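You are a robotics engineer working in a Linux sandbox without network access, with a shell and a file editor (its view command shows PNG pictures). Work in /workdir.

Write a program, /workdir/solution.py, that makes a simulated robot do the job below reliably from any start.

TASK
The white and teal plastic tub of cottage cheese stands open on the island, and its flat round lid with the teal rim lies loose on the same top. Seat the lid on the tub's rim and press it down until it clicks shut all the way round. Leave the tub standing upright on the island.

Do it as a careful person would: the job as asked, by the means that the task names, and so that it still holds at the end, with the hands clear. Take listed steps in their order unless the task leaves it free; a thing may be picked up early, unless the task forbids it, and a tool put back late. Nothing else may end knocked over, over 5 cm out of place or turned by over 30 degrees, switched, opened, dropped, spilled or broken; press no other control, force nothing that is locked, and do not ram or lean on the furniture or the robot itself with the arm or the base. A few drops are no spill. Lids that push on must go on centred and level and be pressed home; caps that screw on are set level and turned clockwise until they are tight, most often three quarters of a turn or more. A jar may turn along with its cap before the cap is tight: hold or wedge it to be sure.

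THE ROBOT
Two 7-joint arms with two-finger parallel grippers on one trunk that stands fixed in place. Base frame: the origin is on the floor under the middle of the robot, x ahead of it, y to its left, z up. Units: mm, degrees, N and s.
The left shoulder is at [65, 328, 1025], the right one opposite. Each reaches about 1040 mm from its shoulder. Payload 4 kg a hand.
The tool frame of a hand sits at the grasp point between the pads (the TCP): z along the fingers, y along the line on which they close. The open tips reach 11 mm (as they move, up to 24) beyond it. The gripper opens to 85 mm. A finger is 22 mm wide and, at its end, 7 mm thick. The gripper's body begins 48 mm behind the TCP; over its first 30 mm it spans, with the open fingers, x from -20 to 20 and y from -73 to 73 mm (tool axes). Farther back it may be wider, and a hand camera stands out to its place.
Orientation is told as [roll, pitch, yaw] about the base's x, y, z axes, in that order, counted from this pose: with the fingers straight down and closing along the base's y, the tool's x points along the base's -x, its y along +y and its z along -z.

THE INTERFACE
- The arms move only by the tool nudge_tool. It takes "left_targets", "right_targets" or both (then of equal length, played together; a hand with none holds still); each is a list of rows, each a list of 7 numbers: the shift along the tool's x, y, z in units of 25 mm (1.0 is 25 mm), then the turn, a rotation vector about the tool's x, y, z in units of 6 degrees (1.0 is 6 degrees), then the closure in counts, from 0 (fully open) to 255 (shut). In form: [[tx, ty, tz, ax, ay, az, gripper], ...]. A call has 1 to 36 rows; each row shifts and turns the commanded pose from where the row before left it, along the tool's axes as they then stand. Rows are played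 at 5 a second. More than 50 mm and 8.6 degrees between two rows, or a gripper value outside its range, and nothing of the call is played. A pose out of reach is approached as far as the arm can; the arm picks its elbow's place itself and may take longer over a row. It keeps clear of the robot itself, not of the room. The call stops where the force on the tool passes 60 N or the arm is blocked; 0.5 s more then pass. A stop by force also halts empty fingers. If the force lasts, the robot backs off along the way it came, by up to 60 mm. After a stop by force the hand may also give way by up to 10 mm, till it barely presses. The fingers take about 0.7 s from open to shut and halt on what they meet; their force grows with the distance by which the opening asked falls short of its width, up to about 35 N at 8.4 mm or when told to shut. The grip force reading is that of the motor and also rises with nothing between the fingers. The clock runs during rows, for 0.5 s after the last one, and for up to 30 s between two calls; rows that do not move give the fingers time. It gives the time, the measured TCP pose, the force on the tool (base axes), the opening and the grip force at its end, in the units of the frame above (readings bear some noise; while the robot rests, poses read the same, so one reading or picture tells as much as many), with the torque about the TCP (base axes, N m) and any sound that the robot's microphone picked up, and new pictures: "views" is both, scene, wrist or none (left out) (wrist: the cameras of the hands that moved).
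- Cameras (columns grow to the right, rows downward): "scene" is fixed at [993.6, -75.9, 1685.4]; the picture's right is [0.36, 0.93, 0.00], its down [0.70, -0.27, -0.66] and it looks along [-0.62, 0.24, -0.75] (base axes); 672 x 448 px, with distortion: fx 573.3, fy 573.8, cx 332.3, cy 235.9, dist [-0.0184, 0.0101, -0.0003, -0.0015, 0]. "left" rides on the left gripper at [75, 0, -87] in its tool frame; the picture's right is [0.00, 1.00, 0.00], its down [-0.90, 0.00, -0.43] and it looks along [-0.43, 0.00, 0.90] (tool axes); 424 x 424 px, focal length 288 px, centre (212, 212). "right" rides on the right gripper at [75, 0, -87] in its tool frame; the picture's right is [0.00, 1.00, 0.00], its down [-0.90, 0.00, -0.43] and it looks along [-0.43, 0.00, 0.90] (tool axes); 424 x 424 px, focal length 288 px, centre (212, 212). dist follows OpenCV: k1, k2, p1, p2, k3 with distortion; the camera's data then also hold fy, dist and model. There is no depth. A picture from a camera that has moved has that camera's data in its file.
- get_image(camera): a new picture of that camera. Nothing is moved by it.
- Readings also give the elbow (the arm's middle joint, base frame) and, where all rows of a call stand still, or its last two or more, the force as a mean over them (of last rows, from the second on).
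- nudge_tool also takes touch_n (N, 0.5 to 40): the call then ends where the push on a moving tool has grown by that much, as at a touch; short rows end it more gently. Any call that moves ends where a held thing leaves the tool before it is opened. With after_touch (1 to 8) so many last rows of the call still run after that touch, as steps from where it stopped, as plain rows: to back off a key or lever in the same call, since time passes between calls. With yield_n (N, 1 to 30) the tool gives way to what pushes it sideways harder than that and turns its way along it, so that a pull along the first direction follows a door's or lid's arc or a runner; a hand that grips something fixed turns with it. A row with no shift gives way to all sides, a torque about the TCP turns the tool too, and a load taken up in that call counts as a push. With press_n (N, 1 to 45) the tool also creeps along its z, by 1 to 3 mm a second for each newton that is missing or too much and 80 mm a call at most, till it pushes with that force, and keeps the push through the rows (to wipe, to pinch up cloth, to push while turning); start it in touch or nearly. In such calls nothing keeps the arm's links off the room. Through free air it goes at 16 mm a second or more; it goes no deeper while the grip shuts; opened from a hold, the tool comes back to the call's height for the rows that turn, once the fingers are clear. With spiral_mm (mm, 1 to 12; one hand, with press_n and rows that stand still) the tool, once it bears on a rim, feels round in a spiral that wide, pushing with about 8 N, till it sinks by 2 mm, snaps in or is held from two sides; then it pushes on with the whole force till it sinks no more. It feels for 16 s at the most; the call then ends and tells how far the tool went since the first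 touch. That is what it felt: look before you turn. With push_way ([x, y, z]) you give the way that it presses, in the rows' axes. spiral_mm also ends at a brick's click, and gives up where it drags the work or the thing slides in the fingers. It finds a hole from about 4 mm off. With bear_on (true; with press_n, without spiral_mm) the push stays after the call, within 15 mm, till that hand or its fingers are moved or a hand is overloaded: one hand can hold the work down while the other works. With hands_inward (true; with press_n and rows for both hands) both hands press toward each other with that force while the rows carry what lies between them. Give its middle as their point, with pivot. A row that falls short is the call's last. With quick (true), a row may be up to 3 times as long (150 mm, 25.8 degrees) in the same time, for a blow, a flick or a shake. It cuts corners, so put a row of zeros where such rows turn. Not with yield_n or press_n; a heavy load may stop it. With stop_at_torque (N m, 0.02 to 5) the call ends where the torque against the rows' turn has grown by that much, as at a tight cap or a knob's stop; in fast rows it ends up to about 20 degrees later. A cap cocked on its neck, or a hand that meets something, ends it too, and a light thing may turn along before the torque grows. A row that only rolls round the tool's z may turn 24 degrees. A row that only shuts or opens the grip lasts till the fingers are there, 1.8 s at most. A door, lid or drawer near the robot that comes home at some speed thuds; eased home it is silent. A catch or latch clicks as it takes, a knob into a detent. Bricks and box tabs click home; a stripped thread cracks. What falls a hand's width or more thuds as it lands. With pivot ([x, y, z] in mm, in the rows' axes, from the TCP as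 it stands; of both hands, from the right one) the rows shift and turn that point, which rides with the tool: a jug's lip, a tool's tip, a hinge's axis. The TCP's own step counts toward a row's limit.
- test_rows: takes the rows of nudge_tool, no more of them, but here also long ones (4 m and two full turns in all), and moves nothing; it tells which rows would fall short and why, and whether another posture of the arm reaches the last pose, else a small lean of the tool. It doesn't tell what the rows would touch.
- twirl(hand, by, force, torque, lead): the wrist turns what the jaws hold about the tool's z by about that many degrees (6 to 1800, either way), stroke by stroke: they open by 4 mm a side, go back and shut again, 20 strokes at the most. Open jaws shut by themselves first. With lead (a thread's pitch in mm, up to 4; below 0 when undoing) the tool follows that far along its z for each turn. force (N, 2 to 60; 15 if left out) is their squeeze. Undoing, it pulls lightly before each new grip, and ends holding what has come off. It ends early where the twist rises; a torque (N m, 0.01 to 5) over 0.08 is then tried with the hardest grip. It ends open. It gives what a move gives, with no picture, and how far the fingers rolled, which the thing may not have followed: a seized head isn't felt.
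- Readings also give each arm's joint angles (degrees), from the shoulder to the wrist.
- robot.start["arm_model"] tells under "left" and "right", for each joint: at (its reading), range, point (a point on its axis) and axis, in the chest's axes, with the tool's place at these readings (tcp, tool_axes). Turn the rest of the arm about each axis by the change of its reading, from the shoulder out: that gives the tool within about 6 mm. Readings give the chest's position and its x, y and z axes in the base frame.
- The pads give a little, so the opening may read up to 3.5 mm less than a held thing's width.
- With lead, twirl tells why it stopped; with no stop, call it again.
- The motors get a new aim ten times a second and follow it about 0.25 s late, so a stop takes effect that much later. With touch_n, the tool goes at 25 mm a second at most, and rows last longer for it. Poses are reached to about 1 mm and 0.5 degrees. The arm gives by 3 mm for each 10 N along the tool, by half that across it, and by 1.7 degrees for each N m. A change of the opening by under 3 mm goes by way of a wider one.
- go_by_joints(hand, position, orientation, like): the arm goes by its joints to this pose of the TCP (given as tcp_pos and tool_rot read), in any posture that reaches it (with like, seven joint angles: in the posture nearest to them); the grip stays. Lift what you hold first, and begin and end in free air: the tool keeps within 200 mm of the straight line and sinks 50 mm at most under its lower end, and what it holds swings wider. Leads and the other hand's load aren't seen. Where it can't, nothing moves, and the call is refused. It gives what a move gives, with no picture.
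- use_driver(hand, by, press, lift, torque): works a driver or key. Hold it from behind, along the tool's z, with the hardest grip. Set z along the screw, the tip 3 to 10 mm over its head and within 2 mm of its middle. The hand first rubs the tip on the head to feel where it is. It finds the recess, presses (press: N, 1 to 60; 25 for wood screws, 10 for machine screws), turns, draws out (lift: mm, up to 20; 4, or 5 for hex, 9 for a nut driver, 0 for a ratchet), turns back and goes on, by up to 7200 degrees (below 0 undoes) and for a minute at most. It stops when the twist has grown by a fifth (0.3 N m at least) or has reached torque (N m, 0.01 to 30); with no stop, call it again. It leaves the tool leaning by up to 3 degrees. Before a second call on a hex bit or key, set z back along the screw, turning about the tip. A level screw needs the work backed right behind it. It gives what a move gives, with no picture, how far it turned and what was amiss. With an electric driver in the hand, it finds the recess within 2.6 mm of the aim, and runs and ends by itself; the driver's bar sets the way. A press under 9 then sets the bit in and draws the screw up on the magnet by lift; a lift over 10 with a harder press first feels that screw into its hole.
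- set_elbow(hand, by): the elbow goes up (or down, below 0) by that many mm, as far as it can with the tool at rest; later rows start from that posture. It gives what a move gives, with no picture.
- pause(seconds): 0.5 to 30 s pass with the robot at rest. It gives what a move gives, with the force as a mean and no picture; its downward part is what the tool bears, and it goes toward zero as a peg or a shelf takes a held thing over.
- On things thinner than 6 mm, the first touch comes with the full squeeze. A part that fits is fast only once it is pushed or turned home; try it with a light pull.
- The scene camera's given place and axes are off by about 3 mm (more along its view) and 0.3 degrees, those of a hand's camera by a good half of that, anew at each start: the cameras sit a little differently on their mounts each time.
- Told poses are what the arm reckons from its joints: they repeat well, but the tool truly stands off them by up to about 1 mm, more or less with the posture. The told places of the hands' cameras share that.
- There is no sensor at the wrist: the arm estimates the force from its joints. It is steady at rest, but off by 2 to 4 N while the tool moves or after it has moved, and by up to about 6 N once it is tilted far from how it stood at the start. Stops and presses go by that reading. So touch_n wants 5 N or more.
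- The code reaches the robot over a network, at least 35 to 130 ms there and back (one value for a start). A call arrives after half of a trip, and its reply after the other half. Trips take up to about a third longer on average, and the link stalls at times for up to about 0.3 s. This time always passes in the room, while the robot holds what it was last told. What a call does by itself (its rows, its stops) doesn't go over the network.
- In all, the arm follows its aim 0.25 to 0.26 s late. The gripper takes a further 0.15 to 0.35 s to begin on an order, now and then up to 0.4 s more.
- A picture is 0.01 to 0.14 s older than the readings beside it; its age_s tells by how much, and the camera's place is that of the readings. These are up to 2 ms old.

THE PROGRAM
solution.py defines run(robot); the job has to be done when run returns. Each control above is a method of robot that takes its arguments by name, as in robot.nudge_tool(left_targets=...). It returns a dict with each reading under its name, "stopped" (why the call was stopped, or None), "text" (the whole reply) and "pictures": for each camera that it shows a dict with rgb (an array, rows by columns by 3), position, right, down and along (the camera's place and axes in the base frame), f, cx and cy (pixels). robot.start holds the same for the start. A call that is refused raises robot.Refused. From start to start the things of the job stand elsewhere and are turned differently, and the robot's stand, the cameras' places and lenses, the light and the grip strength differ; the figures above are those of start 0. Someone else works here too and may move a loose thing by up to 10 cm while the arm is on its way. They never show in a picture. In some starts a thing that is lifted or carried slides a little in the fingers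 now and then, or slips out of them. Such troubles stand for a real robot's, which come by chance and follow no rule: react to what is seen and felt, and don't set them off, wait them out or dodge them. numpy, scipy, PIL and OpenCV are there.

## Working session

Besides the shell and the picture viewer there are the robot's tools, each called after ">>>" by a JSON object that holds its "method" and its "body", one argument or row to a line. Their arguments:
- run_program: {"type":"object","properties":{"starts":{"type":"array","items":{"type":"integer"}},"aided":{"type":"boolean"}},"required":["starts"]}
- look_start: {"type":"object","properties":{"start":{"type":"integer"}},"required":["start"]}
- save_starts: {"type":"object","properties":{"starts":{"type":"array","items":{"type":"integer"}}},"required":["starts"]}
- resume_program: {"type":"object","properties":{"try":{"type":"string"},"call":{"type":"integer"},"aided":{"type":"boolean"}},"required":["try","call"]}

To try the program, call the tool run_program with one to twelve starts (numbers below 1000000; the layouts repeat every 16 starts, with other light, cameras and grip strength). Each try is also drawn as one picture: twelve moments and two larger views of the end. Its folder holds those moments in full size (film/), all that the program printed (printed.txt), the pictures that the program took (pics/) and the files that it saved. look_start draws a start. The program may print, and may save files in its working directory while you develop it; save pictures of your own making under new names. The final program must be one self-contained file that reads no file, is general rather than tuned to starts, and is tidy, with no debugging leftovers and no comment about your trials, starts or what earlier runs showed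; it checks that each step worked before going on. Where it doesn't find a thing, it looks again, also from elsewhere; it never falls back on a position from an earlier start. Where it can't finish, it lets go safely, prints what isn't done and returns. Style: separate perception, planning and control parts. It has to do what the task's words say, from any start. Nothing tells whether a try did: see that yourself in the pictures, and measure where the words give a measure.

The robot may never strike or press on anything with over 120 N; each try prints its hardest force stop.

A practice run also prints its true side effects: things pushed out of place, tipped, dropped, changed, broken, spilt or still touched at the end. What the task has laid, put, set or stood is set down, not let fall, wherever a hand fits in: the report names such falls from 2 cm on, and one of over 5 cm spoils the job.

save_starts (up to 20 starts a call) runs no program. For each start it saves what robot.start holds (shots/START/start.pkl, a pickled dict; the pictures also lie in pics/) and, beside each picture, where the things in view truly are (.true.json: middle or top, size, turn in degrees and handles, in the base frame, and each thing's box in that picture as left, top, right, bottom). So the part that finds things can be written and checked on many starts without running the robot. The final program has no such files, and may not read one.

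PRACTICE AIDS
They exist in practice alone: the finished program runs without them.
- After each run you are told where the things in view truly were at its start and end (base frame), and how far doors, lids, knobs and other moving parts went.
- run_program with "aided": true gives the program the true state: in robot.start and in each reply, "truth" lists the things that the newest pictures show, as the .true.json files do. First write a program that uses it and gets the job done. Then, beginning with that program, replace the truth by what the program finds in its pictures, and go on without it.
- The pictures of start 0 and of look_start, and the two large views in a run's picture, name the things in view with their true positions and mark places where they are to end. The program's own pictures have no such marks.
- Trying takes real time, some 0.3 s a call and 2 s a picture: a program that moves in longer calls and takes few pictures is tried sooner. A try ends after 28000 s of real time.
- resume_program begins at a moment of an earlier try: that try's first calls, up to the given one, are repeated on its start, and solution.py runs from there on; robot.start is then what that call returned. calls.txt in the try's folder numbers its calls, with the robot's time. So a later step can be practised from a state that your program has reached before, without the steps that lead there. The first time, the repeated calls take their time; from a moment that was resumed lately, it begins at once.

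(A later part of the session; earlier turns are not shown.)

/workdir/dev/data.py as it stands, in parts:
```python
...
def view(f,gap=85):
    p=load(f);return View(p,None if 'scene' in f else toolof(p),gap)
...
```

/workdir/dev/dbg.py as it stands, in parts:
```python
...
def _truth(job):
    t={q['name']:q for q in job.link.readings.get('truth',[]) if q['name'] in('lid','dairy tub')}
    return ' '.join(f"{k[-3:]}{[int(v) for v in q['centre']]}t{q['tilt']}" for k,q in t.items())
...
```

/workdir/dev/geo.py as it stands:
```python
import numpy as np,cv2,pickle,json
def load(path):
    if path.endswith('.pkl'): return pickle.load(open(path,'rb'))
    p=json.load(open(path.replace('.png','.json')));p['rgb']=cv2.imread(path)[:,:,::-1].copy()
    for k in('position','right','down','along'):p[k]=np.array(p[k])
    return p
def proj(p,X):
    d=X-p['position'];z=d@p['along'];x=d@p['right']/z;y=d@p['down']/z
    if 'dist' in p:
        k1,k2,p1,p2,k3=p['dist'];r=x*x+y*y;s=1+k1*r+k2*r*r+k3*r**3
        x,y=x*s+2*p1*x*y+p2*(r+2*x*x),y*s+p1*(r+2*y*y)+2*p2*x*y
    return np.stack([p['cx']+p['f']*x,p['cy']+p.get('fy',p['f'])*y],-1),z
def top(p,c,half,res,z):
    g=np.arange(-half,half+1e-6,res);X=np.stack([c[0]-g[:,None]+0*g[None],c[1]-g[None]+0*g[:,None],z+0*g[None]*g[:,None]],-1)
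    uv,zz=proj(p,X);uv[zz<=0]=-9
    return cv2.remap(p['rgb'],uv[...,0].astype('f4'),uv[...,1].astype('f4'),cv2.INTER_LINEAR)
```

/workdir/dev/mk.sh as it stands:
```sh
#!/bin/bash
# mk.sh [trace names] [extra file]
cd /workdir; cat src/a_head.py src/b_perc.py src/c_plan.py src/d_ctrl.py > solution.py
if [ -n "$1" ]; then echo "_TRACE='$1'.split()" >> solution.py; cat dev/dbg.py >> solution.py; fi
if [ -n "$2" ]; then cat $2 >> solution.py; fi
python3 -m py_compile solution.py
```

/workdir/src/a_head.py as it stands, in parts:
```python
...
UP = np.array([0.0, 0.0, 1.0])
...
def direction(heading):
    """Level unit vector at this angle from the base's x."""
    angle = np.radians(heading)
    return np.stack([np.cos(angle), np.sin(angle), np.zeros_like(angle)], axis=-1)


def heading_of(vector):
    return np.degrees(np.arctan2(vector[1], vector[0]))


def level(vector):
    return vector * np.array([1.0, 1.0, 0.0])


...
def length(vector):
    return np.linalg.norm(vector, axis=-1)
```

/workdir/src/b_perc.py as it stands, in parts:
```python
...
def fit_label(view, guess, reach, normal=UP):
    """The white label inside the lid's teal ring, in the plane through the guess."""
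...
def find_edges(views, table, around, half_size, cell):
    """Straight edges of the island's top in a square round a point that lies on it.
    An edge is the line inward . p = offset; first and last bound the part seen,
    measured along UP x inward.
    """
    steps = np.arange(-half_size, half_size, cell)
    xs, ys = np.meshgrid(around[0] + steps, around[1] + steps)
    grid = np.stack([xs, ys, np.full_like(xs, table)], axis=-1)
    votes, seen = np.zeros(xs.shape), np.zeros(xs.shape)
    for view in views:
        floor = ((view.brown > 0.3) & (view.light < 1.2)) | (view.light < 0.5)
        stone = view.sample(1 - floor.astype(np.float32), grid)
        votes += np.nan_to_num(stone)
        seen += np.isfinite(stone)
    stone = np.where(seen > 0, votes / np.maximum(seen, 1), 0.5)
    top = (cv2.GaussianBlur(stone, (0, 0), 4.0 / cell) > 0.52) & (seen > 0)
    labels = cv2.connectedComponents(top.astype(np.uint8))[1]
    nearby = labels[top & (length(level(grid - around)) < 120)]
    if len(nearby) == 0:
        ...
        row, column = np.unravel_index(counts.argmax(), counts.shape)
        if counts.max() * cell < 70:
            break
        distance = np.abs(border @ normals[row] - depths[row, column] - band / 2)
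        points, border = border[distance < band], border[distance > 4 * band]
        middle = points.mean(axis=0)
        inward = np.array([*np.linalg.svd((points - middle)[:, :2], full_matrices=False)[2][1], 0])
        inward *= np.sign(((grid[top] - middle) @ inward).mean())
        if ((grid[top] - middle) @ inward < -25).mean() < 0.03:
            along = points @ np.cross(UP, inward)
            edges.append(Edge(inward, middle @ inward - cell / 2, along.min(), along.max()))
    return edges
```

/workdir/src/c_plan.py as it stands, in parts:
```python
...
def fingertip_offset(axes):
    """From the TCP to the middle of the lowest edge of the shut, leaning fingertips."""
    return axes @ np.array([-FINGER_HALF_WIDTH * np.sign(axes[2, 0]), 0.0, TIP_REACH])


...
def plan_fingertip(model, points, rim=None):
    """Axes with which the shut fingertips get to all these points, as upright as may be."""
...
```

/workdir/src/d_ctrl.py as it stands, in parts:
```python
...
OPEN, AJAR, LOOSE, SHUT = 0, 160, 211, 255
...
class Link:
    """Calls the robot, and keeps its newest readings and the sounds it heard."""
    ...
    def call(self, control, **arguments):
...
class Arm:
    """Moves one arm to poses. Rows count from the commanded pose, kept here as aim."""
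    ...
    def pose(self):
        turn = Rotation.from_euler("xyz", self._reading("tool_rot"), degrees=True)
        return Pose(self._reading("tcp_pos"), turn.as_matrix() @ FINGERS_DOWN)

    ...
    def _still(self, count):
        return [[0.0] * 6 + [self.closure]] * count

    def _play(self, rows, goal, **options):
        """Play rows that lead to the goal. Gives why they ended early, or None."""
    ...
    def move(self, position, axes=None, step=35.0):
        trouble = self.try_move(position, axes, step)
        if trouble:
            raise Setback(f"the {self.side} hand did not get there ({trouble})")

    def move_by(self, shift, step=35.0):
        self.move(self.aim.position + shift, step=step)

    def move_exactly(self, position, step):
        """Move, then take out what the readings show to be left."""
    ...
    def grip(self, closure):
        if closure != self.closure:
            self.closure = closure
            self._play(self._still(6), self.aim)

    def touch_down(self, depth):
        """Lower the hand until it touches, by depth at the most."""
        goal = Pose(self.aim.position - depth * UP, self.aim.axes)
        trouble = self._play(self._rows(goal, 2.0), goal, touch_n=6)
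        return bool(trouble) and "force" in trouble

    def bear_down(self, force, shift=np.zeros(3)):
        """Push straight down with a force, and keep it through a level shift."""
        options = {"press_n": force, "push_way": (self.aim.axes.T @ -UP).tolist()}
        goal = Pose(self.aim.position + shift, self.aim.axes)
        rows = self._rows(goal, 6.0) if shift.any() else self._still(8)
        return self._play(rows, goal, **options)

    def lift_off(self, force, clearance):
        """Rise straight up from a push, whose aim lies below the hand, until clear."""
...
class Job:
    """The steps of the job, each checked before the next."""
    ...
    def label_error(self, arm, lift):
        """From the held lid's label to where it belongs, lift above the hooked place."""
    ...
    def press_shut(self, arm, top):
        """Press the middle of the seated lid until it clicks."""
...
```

```bash
cd /workdir && ls runs/ runs/014_start0 runs/014_start0/pics runs/014_start8/pics && cat runs/014_start0/printed.txt runs/014_start0/calls.txt; cat runs/014_start8/printed.txt; cat dev/show.py
```

```text
runs/:
002_start0
003_start0
004_start0
005_start0
006_start0
007_start0
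008_start0
009_start0
010_start8
011_start0
011_start8
012_start1
012_start10
012_start11
012_start13
012_start14
012_start2
012_start3
012_start4
012_start5
012_start6
012_start7
012_start9
013_start0
014_start0
014_start8

runs/014_start0:
calls.txt
film
film.png
pics
printed.txt
solution.py

runs/014_start0/pics:
000_left.json
000_left.png
000_right.json
000_right.png
000_scene.json
000_scene.png
001_scene.json
001_scene.png
006_right.json
006_right.png
008_right.json
008_right.png
009_scene.json
009_scene.png
011_right.json
011_right.png
016_right.json
016_right.png
026_right.json
026_right.png
031_right.json
031_right.png
040_right.json
040_right.png
048_left.json
048_left.png
049_right.json
049_right.png
059_left.json
059_left.png
061_left.json
061_left.png
063_left.json
063_left.png
067_left.json
067_left.png
076_left.json
076_left.png
089_left.json
089_left.png

runs/014_start8/pics:
000_left.json
000_left.png
000_right.json
000_right.png
000_scene.json
000_scene.png
001_scene.json
001_scene.png
006_left.json
006_left.png
008_left.json
008_left.png
009_scene.json
009_scene.png
013_right.json
013_right.png
018_right.json
018_right.png
027_right.json
027_right.png
032_right.json
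032_right.png
042_right.json
042_right.png
047_right.json
047_right.png
056_right.json
056_right.png
17 locate_lid (array([645.9, -65.1, 925.8]), True, 'right') tub[709, 247, 969]t0 lid[643, -64, 919]t0
17 choose_pinch ('right', 79, array([ 626. , -141.8,  921. ]), 45, np.float64(1.0)) tub[709, 247, 969]t0 lid[643, -64, 919]t0
35 drag 914.0409101799767 tub[709, 247, 969]t0 lid[631, -126, 919]t0
54 drag 913.970911906951 tub[709, 247, 969]t0 lid[628, -132, 919]t0
58 slide_to_edge (array([ 630.9, -133.9,  918.8]), True) tub[709, 247, 969]t0 lid[628, -132, 919]t0
74 locate_tub [ 708.1  250.5 1023.3] tub[709, 247, 969]t0 lid[628, -132, 919]t0
84 pick_up None tub[709, 247, 969]t0 lid[656, -104, 1078]t1
87 bring_to_tub [ 708.1  250.6 1023.3] tub[709, 247, 969]t0 lid[693, 142, 1068]t10
89 label_error [  2.1  -5.2 -15.7] tub[709, 247, 969]t0 lid[709, 256, 1058]t11
90 label_error [-0.4  0.9 -1.3] tub[709, 247, 969]t0 lid[711, 249, 1043]t11
92 label_error [-0.5 -0.2  0.2] tub[709, 247, 969]t0 lid[712, 251, 1042]t11
103 hook_on [ 36.  37.  -7. 107.  -0. -44.  95.] tub[709, 247, 969]t0 lid[710, 250, 1026]t4
seated [2.1 1.9 4.5]
119 press_shut None tub[709, 247, 969]t0 lid[711, 250, 1026]t4
[]
1 0.1 s get_image
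2 7.2 s go_by_joints
3 14.9 s go_by_joints
4 14.9 s get_image
5 17.0 s nudge_tool
6 17.1 s get_image
7 17.2 s get_image
8 18.9 s nudge_tool
9 18.9 s get_image
10 21.8 s nudge_tool
11 22.9 s nudge_tool
12 24.1 s nudge_tool
13 24.2 s get_image
14 28.4 s nudge_tool
15 30.6 s nudge_tool
16 33.7 s nudge_tool
17 35.3 s nudge_tool
18 36.5 s nudge_tool
19 39.3 s nudge_tool
20 39.4 s get_image
21 42.2 s nudge_tool
22 43.4 s nudge_tool
23 44.6 s nudge_tool
24 44.6 s get_image
25 48.6 s nudge_tool
26 50.8 s nudge_tool
27 52.0 s nudge_tool
28 53.6 s nudge_tool
29 54.8 s nudge_tool
30 57.5 s nudge_tool
31 57.6 s get_image
32 58.9 s nudge_tool
33 66.8 s go_by_joints
34 69.2 s nudge_tool
35 70.8 s nudge_tool
36 73.9 s nudge_tool
37 74.0 s get_image
38 74.1 s get_image
39 75.8 s nudge_tool
40 77.3 s nudge_tool
41 79.7 s nudge_tool
42 80.9 s nudge_tool
43 82.5 s nudge_tool
44 83.8 s nudge_tool
45 86.6 s nudge_tool
46 86.7 s get_image
47 88.9 s nudge_tool
48 89.0 s get_image
49 90.4 s nudge_tool
50 90.5 s get_image
51 91.3 s nudge_tool
52 92.1 s nudge_tool
53 92.2 s get_image
54 93.8 s nudge_tool
55 94.6 s nudge_tool
56 95.3 s nudge_tool
57 96.1 s nudge_tool
58 98.3 s nudge_tool
59 102.1 s nudge_tool
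60 103.3 s nudge_tool
61 103.3 s get_image
62 106.9 s nudge_tool
63 108.4 s nudge_tool
64 109.6 s nudge_tool
65 112.2 s nudge_tool
66 114.4 s nudge_tool
67 116.6 s nudge_tool
68 118.8 s nudge_tool
69 120.1 s nudge_tool
70 122.7 s nudge_tool
71 122.8 s get_image
17 locate_lid (array([408.7,  48.9, 923.4]), True, 'left') tub[701, -67, 969]t0 lid[410, 50, 919]t0
17 choose_pinch ('right', 405, array([ 495.5, -238.6,  918.7]), 76, np.float64(1.0)) tub[701, -67, 969]t0 lid[410, 50, 919]t0
44 drag 913.4631425557943 tub[701, -67, 969]t0 lid[444, -53, 919]t0
65 drag 913.4481594413268 tub[701, -67, 969]t0 lid[478, -151, 919]t0
85 drag 913.5707706729347 tub[701, -67, 969]t0 lid[497, -220, 919]t0
!! slide_to_edge the island's edge is not where it seemed to be
Traceback (most recent call last):
  File "solution.py", line 1053, in run
    Job(robot).attempt()
    ~~~~~~~~~~~~~~~~~~^^
  File "solution.py", line 1041, in attempt
    middle, face_up = self.slide_to_edge(arm, lid, pinch)
                      ~~~~~~~~~~~~~~~~~~^^^^^^^^^^^^^^^^^
  File "solution.py", line 1065, in g
    try: r=f(self,*a,**k)
           ~^^^^^^^^^^^^^
  File "solution.py", line 915, in slide_to_edge
    edge = self.confirm_edge(view, edge, spot)
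  File "solution.py", line 931, in confirm_edge
    raise Setback("the island's edge is not where it seemed to be")
<run_path>.Setback: the island's edge is not where it seemed to be
import sys,glob,cv2,numpy as np
# show.py out cols scale files...
out,cols,sc=sys.argv[1],int(sys.argv[2]),float(sys.argv[3])
ims=[]
for f in sys.argv[4:]:
    im=cv2.imread(f);im=cv2.resize(im,None,fx=sc,fy=sc,interpolation=cv2.INTER_CUBIC if sc>1 else cv2.INTER_AREA)
    cv2.putText(im,'/'.join(f.split('/')[-3:][::2]),(4,14),0,.45,(0,255,255),1);ims.append(im)
H=max(i.shape[0] for i in ims);W=max(i.shape[1] for i in ims)
ims=[np.pad(i,((0,H-i.shape[0]),(0,W-i.shape[1]),(0,0))) for i in ims]
while len(ims)%cols: ims.append(ims[0]*0)
cv2.imwrite(out,np.vstack([np.hstack(ims[i:i+cols]) for i in range(0,len(ims),cols)]))
```

```bash
cd /workdir && python3 dev/show.py /tmp/m1.png 3 1.2 runs/014_start8/pics/042_right.png runs/014_start8/pics/047_right.png runs/014_start8/pics/056_right.png runs/014_start0/pics/067_left.png runs/014_start0/pics/076_left.png runs/014_start0/pics/089_left.png; cat dev/data.py
```

```text
import sys,glob,json,pickle,re
sys.path.insert(0,'/workdir/dev')
from geo import load
exec(open('/workdir/src/a_head.py').read()+open('/workdir/src/b_perc.py').read())
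def toolof(p):
    r,d,a=[np.array(p[k]) for k in('right','down','along')];s,c=np.sin(np.radians(25.4)),np.cos(np.radians(25.4))
    z=-s*d+c*a;x=-c*d-s*a;R=np.column_stack([x,r,z]);return np.array(p['position'])-R@CAMERA_PLACE,R
def view(f,gap=85):
    p=load(f);return View(p,None if 'scene' in f else toolof(p),gap)
def truth(s):
    t={}
    for c in('scene','left','right'):
        for q in json.load(open(f'/workdir/shots/{s}/pics/000_{c}.true.json'))['things']:t[q['name']]=np.array(q['centre'])
    return t.get('lid',np.array([714,-134,919.])),t['dairy tub']
RUNS={int(d.split('start')[1]):d for d in glob.glob('/workdir/runs/01[12]_start*')}
np.set_printoptions(precision=1,suppress=True,linewidth=200)
```

View /tmp/m1.png

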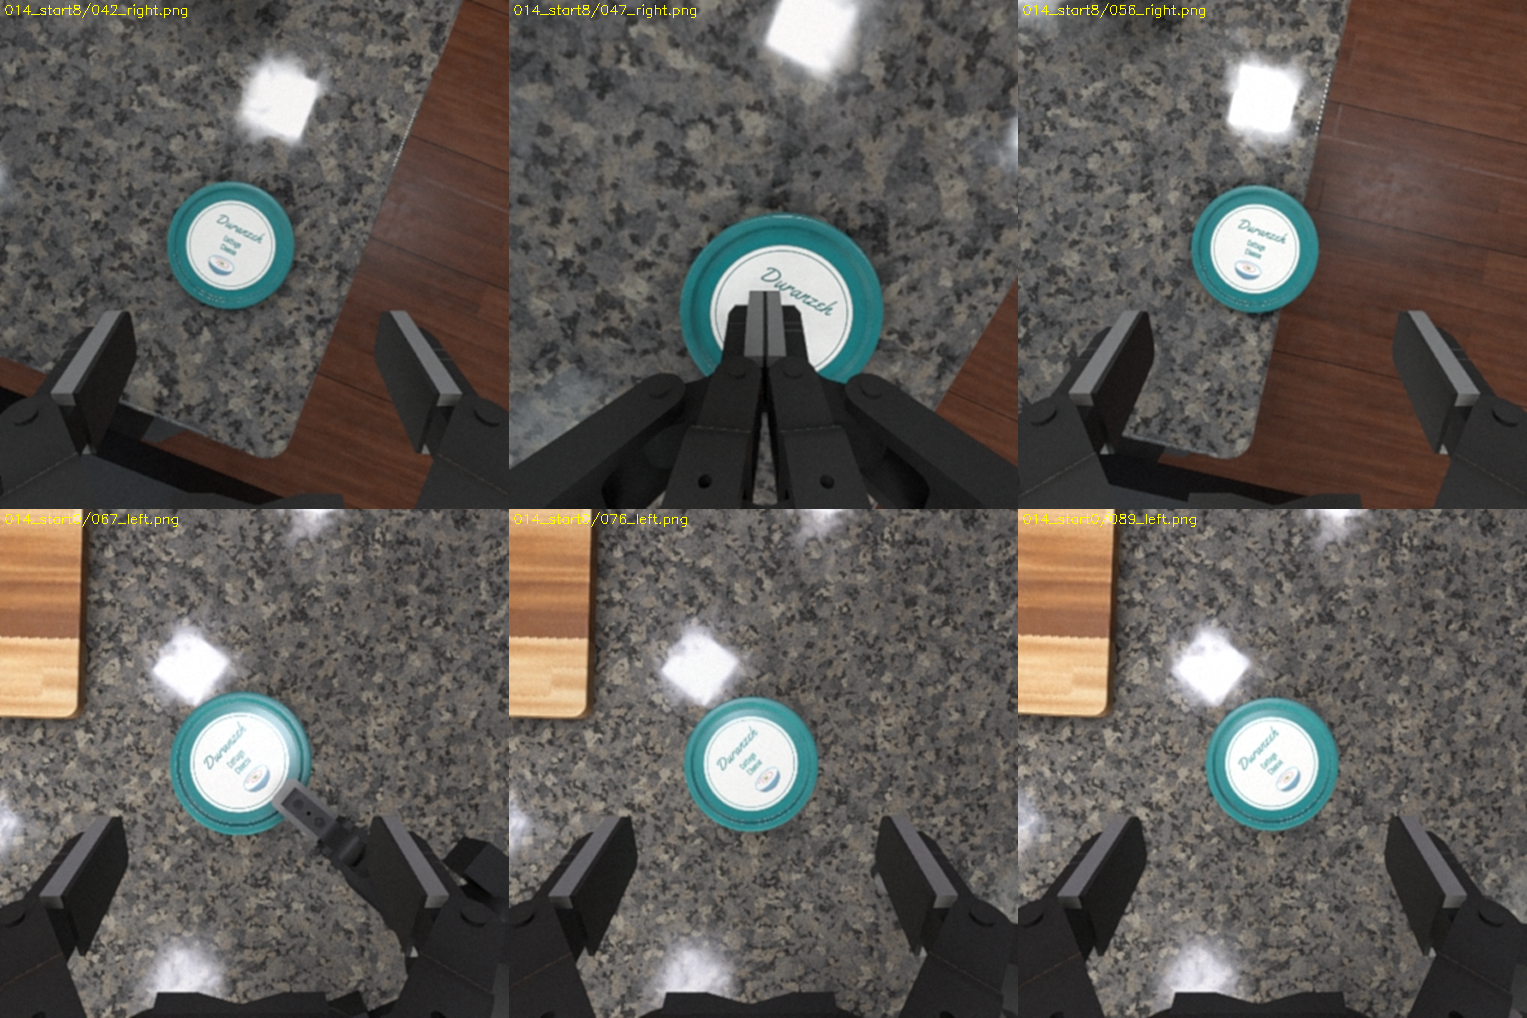

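```bash
cd /workdir && cat > dev/t4.py <<'E'
exec(open('/workdir/dev/data.py').read())
ims=[]
for f in ['runs/014_start8/pics/042_right.png','runs/014_start8/pics/056_right.png','runs/014_start0/pics/040_right.png']:
    v=view(f)
    c=np.array([495.5,-198,914.]) if 'start8' in f else np.array([654,-113,914.])
    print(find_edges([v],914,c,190,1.5))
    floor=((v.brown > 0.3) & (v.light < 1.2)) | (v.light < 0.5)
    ims.append(np.vstack([np.clip(v.brown*255*1.5,0,255),np.clip(v.light*128,0,255),floor*255]))
cv2.imwrite('/tmp/m1.png',np.hstack(ims).astype(np.uint8))
E
python3 dev/t4.py
```

```text
[Edge(inward=array([-0.,  1.,  0.]), offset=np.float64(-252.26689683703745), first=np.float64(-680.1013950242343), last=np.float64(-341.1042105255212)), Edge(inward=array([1., 0., 0.]), offset=np.float64(327.8026070209867), first=np.float64(-241.64591458115302), last=np.float64(-130.63612790899597))]
[]
[Edge(inward=array([0.7, 0.7, 0. ]), offset=np.float64(330.0657123735881), first=np.float64(-747.9333464675129), last=np.float64(-445.6446493541992))]
```

View /tmp/m1.png

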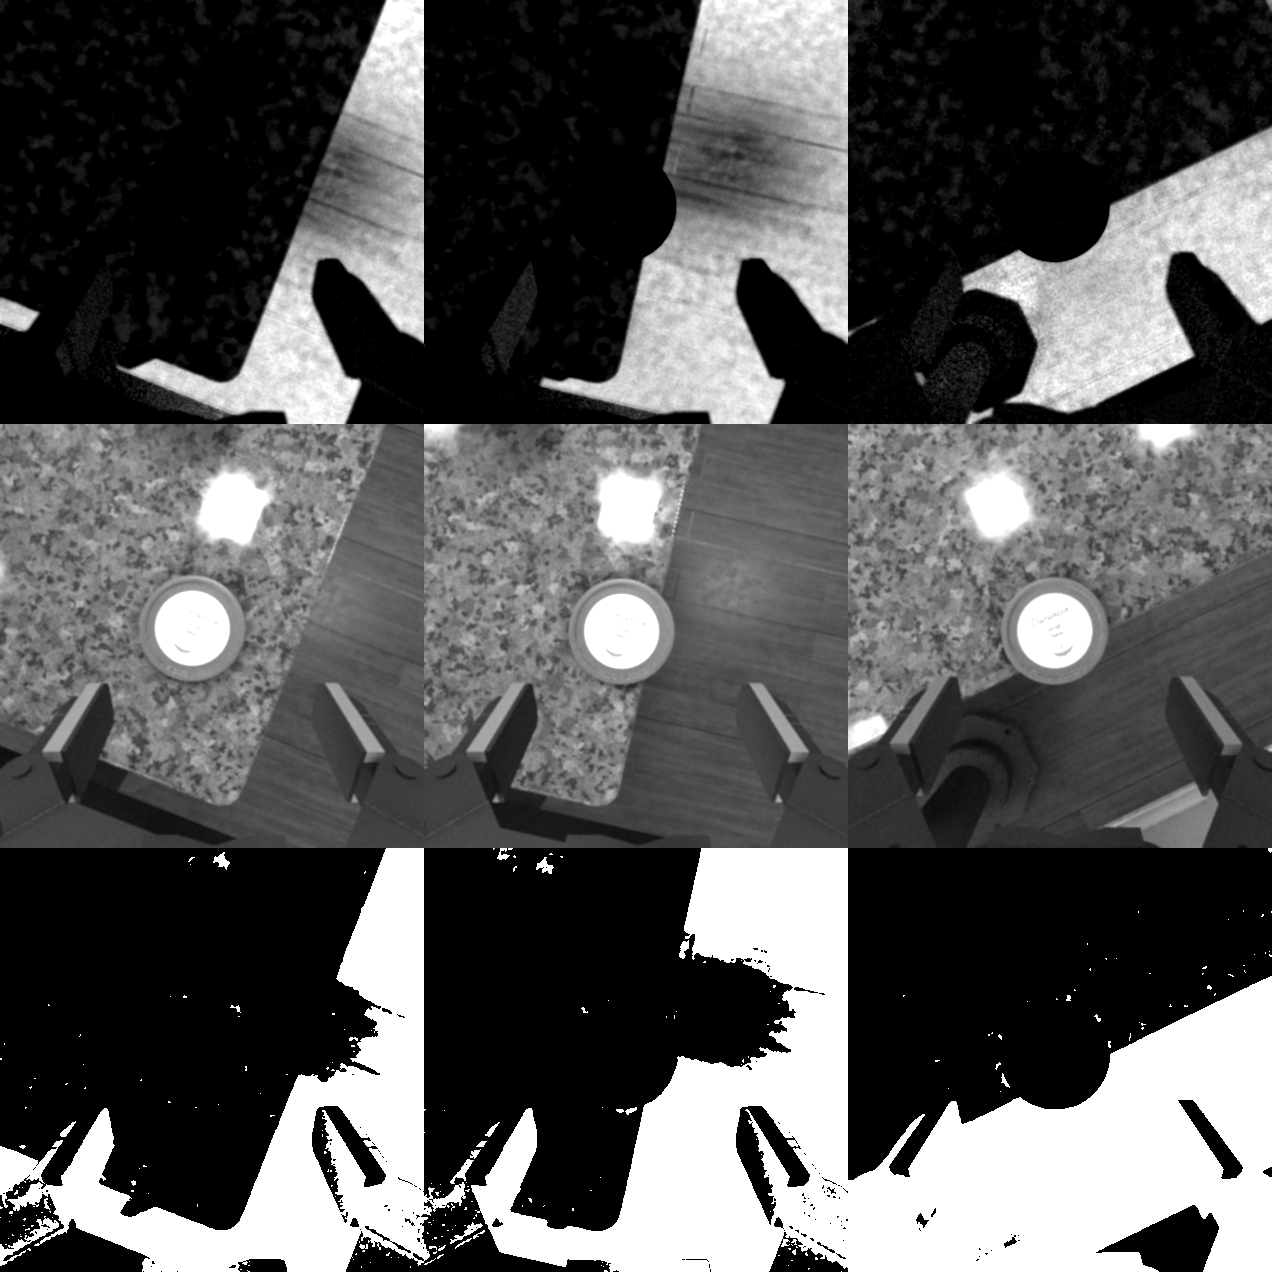

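```bash
cd /workdir && cat dev/t2.py; sed -i 's/floor = ((view.brown > 0.3) & (view.light < 1.2)) | (view.light < 0.5)/floor = ((view.brown > 0.15) \& (view.light < 1.2)) | (view.light < 0.5)/; s/< -25).mean() < 0.03:/< -25).mean() < 0.06:/' src/b_perc.py && sed -i 's/v.brown > 0.3/v.brown > 0.15/' dev/t4.py && python3 dev/t4.py && python3 dev/t2.py
```

```text
from data import *
import time
for s in sorted(RUNS):
    lid,tub=truth(s);fs=sorted(glob.glob(RUNS[s]+'/pics/*.png'));R=[f for f in fs if 'right' in f];L=[f for f in fs if 'left' in f]
    t=time.time();E=find_edges([view(R[0]),view(L[0]),view(R[1]),view(R[2])],914,lid,450,4.0);t=time.time()-t
    f=lambda e:f"h{heading_of(e.inward):.1f} d{lid@e.inward-e.offset:.1f} [{e.first-lid@np.cross(UP,e.inward):.0f},{e.last-lid@np.cross(UP,e.inward):.0f}]"
    n=direction(45.);c=lid-n*60 if s!=8 else np.array([450,-180,914.])
    F=find_edges([view(R[3])],914,c,170,1.5)
    print(s,round(t,1),' | '.join(map(f,E)),'  FINE',' | '.join(map(f,F)))
[Edge(inward=array([0., 1., 0.]), offset=np.float64(-250.62834875077638), first=np.float64(-680.5924986922422), last=np.float64(-341.59141137571817)), Edge(inward=array([1., 0., 0.]), offset=np.float64(328.7077128655378), first=np.float64(-239.0285372673772), last=np.float64(-129.52028281177596))]
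[Edge(inward=array([-0.,  1.,  0.]), offset=np.float64(-253.75535830559016), first=np.float64(-679.5364422245003), last=np.float64(-340.5446854316548))]
[Edge(inward=array([0.7, 0.7, 0. ]), offset=np.float64(329.3564991457563), first=np.float64(-749.8769810062939), last=np.float64(-446.52884717529884))]
0 0.2 h45.3 d81.8 [-288,541] | h135.0 d304.0 [-263,51]   FINE h45.4 d79.1 [-180,86]
1 0.1 h45.3 d81.8 [-285,541] | h134.8 d296.3 [-259,47]   FINE h45.1 d81.5 [-188,90]
2 0.2 h45.2 d81.2 [-280,540] | h135.1 d296.3 [-265,49]   FINE h45.5 d78.2 [-177,89]
3 0.1 h45.1 d85.2 [-280,537] | h134.6 d296.0 [-254,52]   FINE h45.3 d82.5 [-183,92]
4 0.2 h45.5 d79.7 [-291,541] | h135.0 d296.1 [-241,42]   FINE h45.3 d78.2 [-194,100]
5 0.2 h45.6 d80.9 [-293,538] | h135.0 d301.8 [-258,42]   FINE h45.4 d77.9 [-191,94]
6 0.2 h45.1 d80.6 [-285,543] | h134.7 d299.4 [-236,44]   FINE h45.3 d79.4 [-195,99]
7 0.2 h45.1 d82.0 [-285,523] | h134.7 d298.1 [-228,44]   FINE h45.1 d79.3 [-135,140]
8 0.2 h-0.2 d79.6 [-294,418] | h90.5 d301.1 [-424,49]   FINE h90.0 d300.3 [-205,70] | h-0.0 d79.8 [-286,-90]
9 0.2 h45.3 d85.5 [-280,535] | h134.4 d297.0 [-252,50]   FINE h45.0 d80.4 [-185,91]
10 0.2 h46.3 d81.1 [-290,491] | h134.6 d296.4 [-254,40]   FINE h45.4 d78.2 [-187,88]
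11 0.2 h45.3 d83.0 [-288,524] | h134.7 d300.6 [-231,49]   FINE h45.3 d80.1 [-187,94]
13 0.2 h45.5 d81.3 [-279,219] | h134.5 d296.8 [-229,45]   FINE h45.3 d79.1 [-186,94]
14 0.2 h45.4 d81.8 [-282,495] | h134.6 d300.5 [-265,49]   FINE h45.2 d79.0 [-180,88]
```

```bash
cd /workdir && python3 - <<'E'
import pickle,json
s=pickle.load(open('shots/0/start.pkl','rb'))
print(s.keys())
open('dev/resume.py','w').write('''
_MODEL=%r
def resumed(robot,closures=(0,0),rim=None):
    job=Job.__new__(Job)
    robot.start.setdefault("arm_model",_MODEL)
    robot.start.setdefault("chest position",[0,-0.3,1025.])
    job.link=Link(robot)
    if "left_tcp_pos" not in robot.start or "right_tcp_pos" not in robot.start: job.link.call("pause",seconds=0.5)
    job.arms=[Arm(job.link,s) for s in("right","left")]
    for a,c in zip(job.arms,closures): a.closure=c
    job.hand_views=[];job.start_height=1160;job.overhead={a:a.pose.axes[2,2]<-0.3 for a in job.arms}
    job.table=914.;job.table_felt=True;job.rim=None if rim is None else np.array(rim,float);job.picked_at=None
    return job
''' % (json.loads(json.dumps(s['arm_model'])),))
E
cat > dev/x1.py <<'E'
def run(robot):
    job=resumed(robot,(SHUT,OPEN),[708.1,250.6,1023.3]);arm,helper=job.arms
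    ahead=direction(heading_of(arm.aim.axes[:,2]));side=np.cross(UP,ahead)
    def rep(tag):
        v=helper.view();l=fit_label(v,job.rim+UP*8,11.0)
        d=l.centre-job.rim
        print(tag,'off ahead %.1f side %.1f r %.2f'%(d@ahead,d@side,l.radius),_truth(job),job.link.readings['right_wrist_force'],arm.gap,arm.pose.position)
    rep('start')
    error=job.label_error(arm,9.0)
    arm.move_exactly(arm.pose.position+error-9*UP+SIDE*side,step=2.0);rep('down')
    for k in range(4):
        arm.move_by(-1.5*ahead,step=1.0);rep('back')
    arm.grip(LOOSE);rep('loose')
    out=-arm.aim.axes[:,2]
    for k in range(3):
        arm.move_by(10*out,step=2.0);rep('out')
    arm.move_by(45*out,step=15.0);rep('gone')
    job.press_shut(helper,job.rim+UP*4.5);print(job.link.sounds,_truth(job))
SIDE=2.5
E
cat dev/resume.py dev/x1.py > /tmp/x.py; dev/mk.sh "hook_on" /tmp/x.py
```

```text
dict_keys(['stopped', 'text', 't', 'left_tcp_pos', 'left_tool_rot', 'left_wrist_force', 'left_ft_torque', 'left_finger_gap', 'left_grip_force', 'left_joint angles', 'left_elbow', 'right_tcp_pos', 'right_tool_rot', 'right_wrist_force', 'right_ft_torque', 'right_finger_gap', 'right_grip_force', 'right_joint angles', 'right_elbow', 'chest position', 'chest axes', 'pictures', 'arm_model'])
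```

>>> {"method": "resume_program", "body": {
  "try": "runs/014_start0",
  "call": 52,
  "aided": true
}}

```text
start 0: the program ran to its end; ended at 123 s after 30 calls; force stops 0; side effects: none; picture: runs/015_start0/film.png
truly, at the start (base frame, mm): dairy tub middle [709.0, 247.0, 969.0], turned 84.0 degrees; lid middle [643.0, -64.0, 919.0], turned -45.0 degrees
truly, at the end (base frame, mm): dairy tub middle [709.0, 248.0, 969.0], turned 84.0 degrees; lid middle [711.0, 250.0, 1026.0], turned -51.0 degrees
truly, parts that move: island cupboard right door turns from 0 (shut) to 95 (open) degrees: 0 at the start, 0 to 0 on the way, 0 at the end
start off ahead 3.9 side 0.1 r 35.40 tub[709, 247, 969]t0 lid[712, 251, 1042]t11 [2.6, 1.4, -1.4] 9.2 [ 671.6  210.2 1053.1]
down off ahead 3.6 side 2.8 r 34.14 tub[709, 247, 969]t0 lid[710, 253, 1033]t11 [2.8, 0.0, -1.1] 9.2 [ 669.6  212.3 1044.9]
back off ahead 2.4 side 3.3 r 33.98 tub[709, 247, 969]t0 lid[708, 252, 1033]t11 [2.9, 0.0, -1.4] 9.2 [ 668.3  211.4 1044.6]
back off ahead 1.6 side 2.6 r 33.94 tub[709, 247, 969]t0 lid[708, 251, 1033]t11 [3.3, 0.8, -1.8] 9.2 [ 668.2  210.5 1044.8]
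back off ahead 0.3 side 2.7 r 34.05 tub[708, 247, 969]t1 lid[707, 250, 1034]t11 [4.1, 1.4, -1.2] 9.2 [ 667.1  210.  1045. ]
back off ahead -0.5 side 2.8 r 34.13 tub[708, 247, 969]t1 lid[707, 250, 1034]t11 [4.5, 1.3, -1.0] 9.2 [ 666.4  209.4 1045.4]
loose off ahead 4.1 side 1.5 r 33.17 tub[709, 248, 969]t0 lid[711, 252, 1030]t12 [0.6, 0.8, 1.1] 14.7 [ 665.1  208.8 1045.7]
out off ahead 3.5 side 0.8 r 33.19 tub[709, 248, 969]t0 lid[711, 251, 1026]t6 [2.4, 0.7, -0.8] 15.2 [ 658.7  201.4 1046.6]
out off ahead 3.5 side 0.8 r 33.19 tub[709, 248, 969]t0 lid[711, 251, 1026]t6 [2.1, 1.7, 0.6] 15.2 [ 650.7  195.2 1048.1]
out off ahead 3.4 side 0.7 r 33.28 tub[709, 248, 969]t0 lid[711, 251, 1026]t6 [3.0, 1.6, 0.0] 15.2 [ 643.2  188.6 1049.7]
gone off ahead 3.5 side 0.8 r 33.18 tub[709, 248, 969]t0 lid[711, 251, 1026]t6 [3.6, 1.9, -1.0] 15.2 [ 610.5  158.2 1057.3]
[] tub[709, 248, 969]t0 lid[711, 250, 1026]t4
```

```bash
cd /workdir && cat > dev/x2.py <<'E'
def run(robot):
    job=resumed(robot,(LOOSE,OPEN),[708.1,250.6,1023.3]);arm,helper=job.arms
    ahead=direction(heading_of(arm.aim.axes[:,2]));side=np.cross(UP,ahead)
    watch=helper.aim
    def rep(tag):
        print(tag,_truth(job),job.link.readings['left_wrist_force'],helper.pose.position,job.link.sounds)
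    def meas():
        v=helper.view();l=fit_label(v,job.rim+UP*3.5,11.0)
        d=l.centre-job.rim
        print('off ahead %.1f side %.1f r %.2f'%(d@ahead,d@side,l.radius),_truth(job));return level(d)
    d=meas()
    top=job.rim+UP*4.5
    axes=plan_fingertip(helper.model,[top,top+50*UP]);print(axes)
    helper.grip(SHUT)
    helper.move(top+d-fingertip_offset(axes)+40*UP,axes,step=20.0)
    helper.move_by(-25*UP,step=10.0);helper._play(helper._still(3),helper.aim,views='wrist');rep('above')
    print(helper.touch_down(24.0));helper.view();rep('touch')
    helper.bear_down(F);helper.view();rep('bear')
    for k in range(4):
        helper.bear_down(F,-1.5*d/length(d));helper._play(helper._still(2),helper.aim,views='wrist');rep('drag')
    helper.lift_off(F,30.)
    helper.move(*watch);helper.grip(OPEN);meas()
    job.press_shut(helper,job.rim+UP*4.5);print(job.link.sounds,_truth(job))
F=4.0
E
cat dev/resume.py dev/x2.py > /tmp/x.py; dev/mk.sh "hook_on" /tmp/x.py
```

```text
(no output)
```

>>> {"method": "resume_program", "body": {
  "try": "runs/014_start0",
  "call": 60,
  "aided": true
}}

```text
start 0: the program ran to its end; ended at 141 s after 27 calls; force stops 0; side effects: none; picture: runs/016_start0/film.png
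truly, at the start (base frame, mm): dairy tub middle [709.0, 247.0, 969.0], turned 84.0 degrees; lid middle [643.0, -64.0, 919.0], turned -45.0 degrees
truly, at the end (base frame, mm): dairy tub middle [709.0, 247.0, 969.0], turned 84.0 degrees; lid middle [708.0, 247.0, 1023.0], turned -50.0 degrees
off ahead 2.9 side 0.0 r 33.93 tub[709, 247, 969]t0 lid[710, 250, 1026]t4
[[ 1.  -0.1  0.3]
 [-0.1 -1.  -0. ]
 [ 0.3 -0.  -1. ]]
above tub[709, 247, 969]t0 lid[710, 250, 1026]t4 [0.9, -1.2, -1.1] [ 715.5  251.  1068.5] []
True
touch tub[709, 247, 969]t0 lid[710, 250, 1026]t4 [0.3, -0.8, -1.0] [ 715.4  251.4 1057.2] []
bear tub[709, 247, 969]t0 lid[711, 250, 1026]t4 [-0.6, -0.9, 4.0] [ 715.4  251.4 1056.8] []
drag tub[708, 247, 969]t0 lid[710, 250, 1026]t4 [1.2, 0.3, 4.1] [ 715.   251.3 1056.9] []
drag tub[708, 247, 969]t0 lid[709, 249, 1026]t4 [1.3, 1.1, 4.6] [ 714.   250.8 1056.5] []
drag tub[708, 247, 969]t0 lid[708, 247, 1023]t0 [-1.0, -0.3, 2.2] [ 712.7  249.1 1054.8] []
drag tub[708, 247, 969]t0 lid[708, 247, 1023]t0 [2.0, 0.1, 3.1] [ 711.6  249.1 1054.6] []
off ahead -0.4 side -0.4 r 33.72 tub[708, 247, 969]t0 lid[708, 247, 1023]t0
['snap'] tub[709, 247, 969]t0 lid[708, 247, 1023]t0
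```

```bash
cd /workdir && sed -i 's/^F=4.0/F=11.0/; s/for k in range(4):/for k in range(6):/' dev/x2.py && cat dev/resume.py dev/x2.py > /tmp/x.py; dev/mk.sh "hook_on" /tmp/x.py
```

```text
(no output)
```

>>> {"method": "resume_program", "body": {
  "try": "runs/014_start0",
  "call": 60,
  "aided": true
}}

```text
start 0: the program ran to its end; ended at 144 s after 31 calls; force stops 0; side effects: none; picture: runs/017_start0/film.png
truly, at the start (base frame, mm): dairy tub middle [709.0, 247.0, 969.0], turned 84.0 degrees; lid middle [643.0, -64.0, 919.0], turned -45.0 degrees
truly, at the end (base frame, mm): dairy tub middle [708.0, 247.0, 969.0], turned 84.0 degrees; lid middle [708.0, 247.0, 1022.0], turned -51.0 degrees
off ahead 2.9 side 0.0 r 33.93 tub[709, 247, 969]t0 lid[710, 250, 1026]t4
[[ 1.  -0.1  0.3]
 [-0.1 -1.  -0. ]
 [ 0.3 -0.  -1. ]]
above tub[709, 247, 969]t0 lid[710, 250, 1026]t4 [0.7, -1.0, -1.0] [ 715.4  251.1 1068.3] []
True
touch tub[709, 247, 969]t0 lid[710, 250, 1026]t4 [0.6, -0.3, -0.5] [ 715.2  251.3 1057.2] []
bear tub[709, 247, 969]t0 lid[711, 250, 1025]t5 [-1.2, -0.7, 10.7] [ 715.2  251.3 1056.2] []
drag tub[709, 247, 969]t0 lid[710, 250, 1025]t5 [1.0, 0.4, 11.0] [ 714.9  251.2 1056.2] []
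drag tub[708, 247, 969]t0 lid[710, 249, 1025]t5 [1.1, 2.2, 11.7] [ 714.6  250.9 1056.2] []
drag tub[709, 247, 969]t0 lid[709, 247, 1022]t0 [-0.5, 0.2, 6.7] [ 712.9  249.8 1053.2] ['snap']
drag tub[708, 247, 969]t0 lid[708, 247, 1022]t0 [1.9, 0.1, 9.4] [ 712.6  249.7 1053.1] ['snap']
drag tub[708, 247, 969]t0 lid[708, 247, 1022]t0 [3.2, 0.8, 9.0] [ 712.4  249.4 1053.2] ['snap']
drag tub[708, 247, 969]t1 lid[707, 246, 1023]t1 [2.8, 1.6, 10.9] [ 711.1  248.6 1053.7] ['snap']
off ahead -0.4 side -0.3 r 33.51 tub[708, 247, 969]t0 lid[708, 247, 1022]t0
['snap'] tub[708, 247, 969]t0 lid[708, 247, 1022]t0
```

```bash
cd /workdir && cat > dev/x3.py <<'E'
def run(robot):
    job=resumed(robot,(LOOSE,OPEN),[708.1,250.6,1023.3]);arm,helper=job.arms
    watch=helper.aim
    def rep(tag):
        print(tag,_truth(job),job.link.readings['left_wrist_force'],helper.pose.position,job.link.sounds)
    top=job.rim+UP*4.5
    axes=plan_fingertip(helper.model,[top,top+50*UP])
    helper.grip(SHUT)
    helper.move(top-fingertip_offset(axes)+40*UP,axes,step=20.0)
    helper.move_by(-25*UP,step=10.0)
    print(helper.touch_down(24.0));helper.view();rep('touch')
    r=job.link.call('nudge_tool',left_targets=helper._still(8),press_n=25,spiral_mm=6,push_way=(helper.aim.axes.T@-UP).tolist(),views='wrist')
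    print(r['text']);rep('spiral')
    print([q for q in job.link.readings['truth'] if q['name']=='lid'])
    helper.lift_off(25,30.)
    helper.move(*watch);helper.grip(OPEN);helper.view();rep('end')
E
cat dev/resume.py dev/x3.py > /tmp/x.py; dev/mk.sh "hook_on" /tmp/x.py
```

```text
(no output)
```

>>> {"method": "resume_program", "body": {
  "try": "runs/014_start0",
  "call": 60,
  "aided": true
}}

```text
start 0: the program ran to its end; ended at 125 s after 10 calls; force stops 0; side effects: none; picture: runs/018_start0/film.png
truly, at the start (base frame, mm): dairy tub middle [709.0, 247.0, 969.0], turned 84.0 degrees; lid middle [643.0, -64.0, 919.0], turned -45.0 degrees
truly, at the end (base frame, mm): dairy tub middle [709.0, 247.0, 969.0], turned 84.0 degrees; lid middle [709.0, 247.0, 1022.0], turned -51.0 degrees
True
touch tub[709, 247, 969]t0 lid[710, 250, 1026]t4 [1.0, 0.3, 0.5] [ 712.9  249.6 1057.6] []
t: 118.9
left_tcp_pos: [707.9, 244.9, 1053.4]
left_tool_rot: [0.3, 15.3, 173.4]
left_wrist_force: [-0.5, 0.4, 1.5]
left_mean force: [-0.56, -0.47, 7.61]
left_ft_torque: [-0.11, -0.03, -0.2]
left_finger_gap: 0.0
left_grip_force: 24.7
left_joint angles: [3.3, 38.2, -9.2, 53.0, 6.4, 73.9, -4.1]
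left_elbow: [318.9, 320.0, 1356.0]
right_tcp_pos: [616.4, 159.9, 1056.6]
right_tool_rot: [80.5, -0.4, -47.9]
right_wrist_force: [2.1, 0.8, -0.6]
right_mean force: [3.2, 1.1, -0.46]
right_ft_torque: [0.2, 0.04, 0.16]
right_finger_gap: 15.2
right_grip_force: 0.0
right_joint angles: [35.8, 37.1, -7.2, 107.2, -0.2, -44.5, 94.9]
right_elbow: [269.0, -186.7, 1361.0]
left joints allow a turn about the tool's z of: [200.0, -190.0]
the left tool went since the first touch: [-5.0, -4.6, -3.8]
chest position: [0.0, -0.3, 1025.0]
chest axes: [[1.0, 0.0, 0.0], [0.0, 1.0, 0.0], [0.0, 0.0, 1.0]]
heard: snap
stopped in row 8 (left hand): it sank and bears again, or is held from two sides; the commanded pose is now the measured one
spiral tub[709, 247, 969]t0 lid[709, 247, 1022]t0 [-0.5, 0.4, 1.5] [ 707.9  244.9 1053.4] ['snap']
[{'name': 'lid', 'centre': [709.0, 247.0, 1022.0], 'size': [98.0, 98.0, 10.0], 'yaw': -51.0, 'tilt': 0, 'foot_top_z': [1017.0, 1027.0]}]
end tub[709, 247, 969]t0 lid[709, 247, 1022]t0 [0.3, -1.7, -1.3] [ 673.7  243.6 1164.1] ['snap']
```

```bash
cd /workdir && cat runs/016_start0/calls.txt | tail -32; cat > dev/x4.py <<'E'
def run(robot):
    job=resumed(robot,(LOOSE,OPEN),[708.1,250.6,1023.3]);arm,helper=job.arms
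    watch=helper.aim
    def rep(tag):
        job.link.call('get_image',camera='scene');helper._play(helper._still(2),helper.aim,views='wrist')
        q=[q for q in job.link.readings['truth'] if q['name']=='lid'][0]
        print(tag,q['centre'],q['tilt'],q['foot_top_z'],job.link.readings['left_wrist_force'],(helper.pose.position+fingertip_offset(helper.pose.axes)).round(2),job.link.sounds)
    rep('start')
    top=job.rim+UP*4.5+[0,-3,0]
    axes=plan_fingertip(helper.model,[top,top+50*UP])
    helper.grip(SHUT)
    helper.move(top-fingertip_offset(axes)+40*UP,axes,step=20.0)
    helper.move_by(-25*UP,step=10.0)
    helper.touch_down(24.0);rep('touch')
    for f in (5,8,11,14,18,25,35,45,5):
        helper.bear_down(f);rep(f'f{f}')
    helper.lift_off(5,10.);rep('off')
    for h in range(0,360,60):
        helper.move(top+30*direction(float(h))-fingertip_offset(axes)+10*UP)
        helper.touch_down(24.0)
        helper.bear_down(30);rep(f'h{h}')
        helper.lift_off(30,10.)
    rep('end')
E
cat dev/resume.py dev/x4.py > /tmp/x.py; dev/mk.sh "hook_on" /tmp/x.py
```

```text
56 95.3 s nudge_tool
57 96.1 s nudge_tool
58 98.3 s nudge_tool
59 102.1 s nudge_tool
60 103.3 s nudge_tool
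61 103.3 s get_image
62 106.9 s nudge_tool
63 108.3 s nudge_tool
64 109.5 s nudge_tool
65 110.7 s nudge_tool
66 113.4 s nudge_tool
67 113.5 s get_image
68 115.7 s nudge_tool
69 115.8 s get_image
70 116.6 s nudge_tool
71 117.6 s nudge_tool
72 118.4 s nudge_tool
73 119.4 s nudge_tool
74 120.2 s nudge_tool
75 121.1 s nudge_tool
76 121.9 s nudge_tool
77 122.9 s nudge_tool
78 124.3 s nudge_tool
79 125.6 s nudge_tool
80 128.3 s nudge_tool
81 128.4 s get_image
82 131.3 s nudge_tool
83 132.6 s nudge_tool
84 133.8 s nudge_tool
85 136.8 s nudge_tool
86 138.9 s nudge_tool
87 140.7 s nudge_tool
```

>>> {"method": "resume_program", "body": {
  "try": "runs/016_start0",
  "call": 80,
  "aided": true
}}

```text
start 0: the program ran to its end; ended at 221 s after 76 calls; force stops 0; side effects: none; picture: runs/019_start0/film.png
truly, at the start (base frame, mm): dairy tub middle [709.0, 247.0, 969.0], turned 84.0 degrees; lid middle [643.0, -64.0, 919.0], turned -45.0 degrees
truly, at the end (base frame, mm): dairy tub middle [710.0, 247.0, 969.0], turned 84.0 degrees; lid middle [710.0, 247.0, 1023.0], turned -49.0 degrees
start [708.0, 247.0, 1023.0] 0 [1019.0, 1028.0] [-0.6, -1.0, -2.8] [ 678.9  248.5 1138. ] []
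touch [708.0, 247.0, 1023.0] 0 [1019.0, 1028.0] [-0.3, -0.8, -0.9] [ 708.8  247.7 1028.9] []
f5 [708.0, 247.0, 1023.0] 0 [1019.0, 1028.0] [0.5, 0.9, 5.9] [ 708.8  247.7 1028.5] []
f8 [708.0, 247.0, 1023.0] 0 [1019.0, 1028.0] [0.5, 1.0, 7.6] [ 708.9  247.7 1028.5] []
f11 [708.0, 247.0, 1023.0] 0 [1019.0, 1028.0] [-0.6, -1.3, 10.7] [ 709.   247.7 1028.4] []
f14 [708.0, 247.0, 1023.0] 0 [1019.0, 1028.0] [-2.1, -0.6, 14.4] [ 709.1  247.7 1028.3] []
f18 [708.0, 247.0, 1023.0] 0 [1019.0, 1028.0] [-1.8, -1.4, 17.3] [ 709.2  247.6 1028.3] []
f25 [709.0, 247.0, 1023.0] 0 [1019.0, 1028.0] [-3.8, -0.5, 24.0] [ 709.2  247.7 1028. ] []
f35 [709.0, 247.0, 1023.0] 0 [1019.0, 1028.0] [-6.7, 1.6, 34.7] [ 709.5  247.6 1027.8] []
f45 [709.0, 247.0, 1023.0] 0 [1019.0, 1028.0] [-2.6, -0.6, 2.2] [ 710.3  247.6 1028.4] []
f5 [709.0, 247.0, 1023.0] 0 [1019.0, 1028.0] [-2.3, 0.5, 4.9] [ 710.5  247.5 1028.3] []
off [709.0, 247.0, 1023.0] 0 [1019.0, 1028.0] [0.1, -1.0, -3.0] [ 710.8  247.4 1039.7] []
h0 [710.0, 247.0, 1024.0] 1 [1018.0, 1030.0] [-1.5, -0.7, 28.4] [ 741.6  247.5 1028. ] []
h60 [709.0, 247.0, 1024.0] 0 [1019.0, 1029.0] [-2.9, -0.5, 29.3] [ 724.7  273.9 1028. ] []
h120 [709.0, 247.0, 1023.0] 0 [1019.0, 1028.0] [-7.8, 0.3, 29.5] [ 693.9  274.1 1028. ] []
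h180 [709.0, 247.0, 1023.0] 0 [1019.0, 1028.0] [-8.2, 0.9, 29.6] [ 679.   247.5 1027.8] []
h240 [710.0, 246.0, 1024.0] 0 [1018.0, 1029.0] [-4.9, 1.5, 30.4] [ 694.7  221.5 1028.2] []
h300 [711.0, 245.0, 1024.0] 1 [1018.0, 1030.0] [-2.5, -2.4, 29.3] [ 726.4  218.9 1027.9] []
end [710.0, 247.0, 1023.0] 0 [1019.0, 1028.0] [0.8, -0.6, -1.5] [ 724.5  220.8 1042. ] []
```

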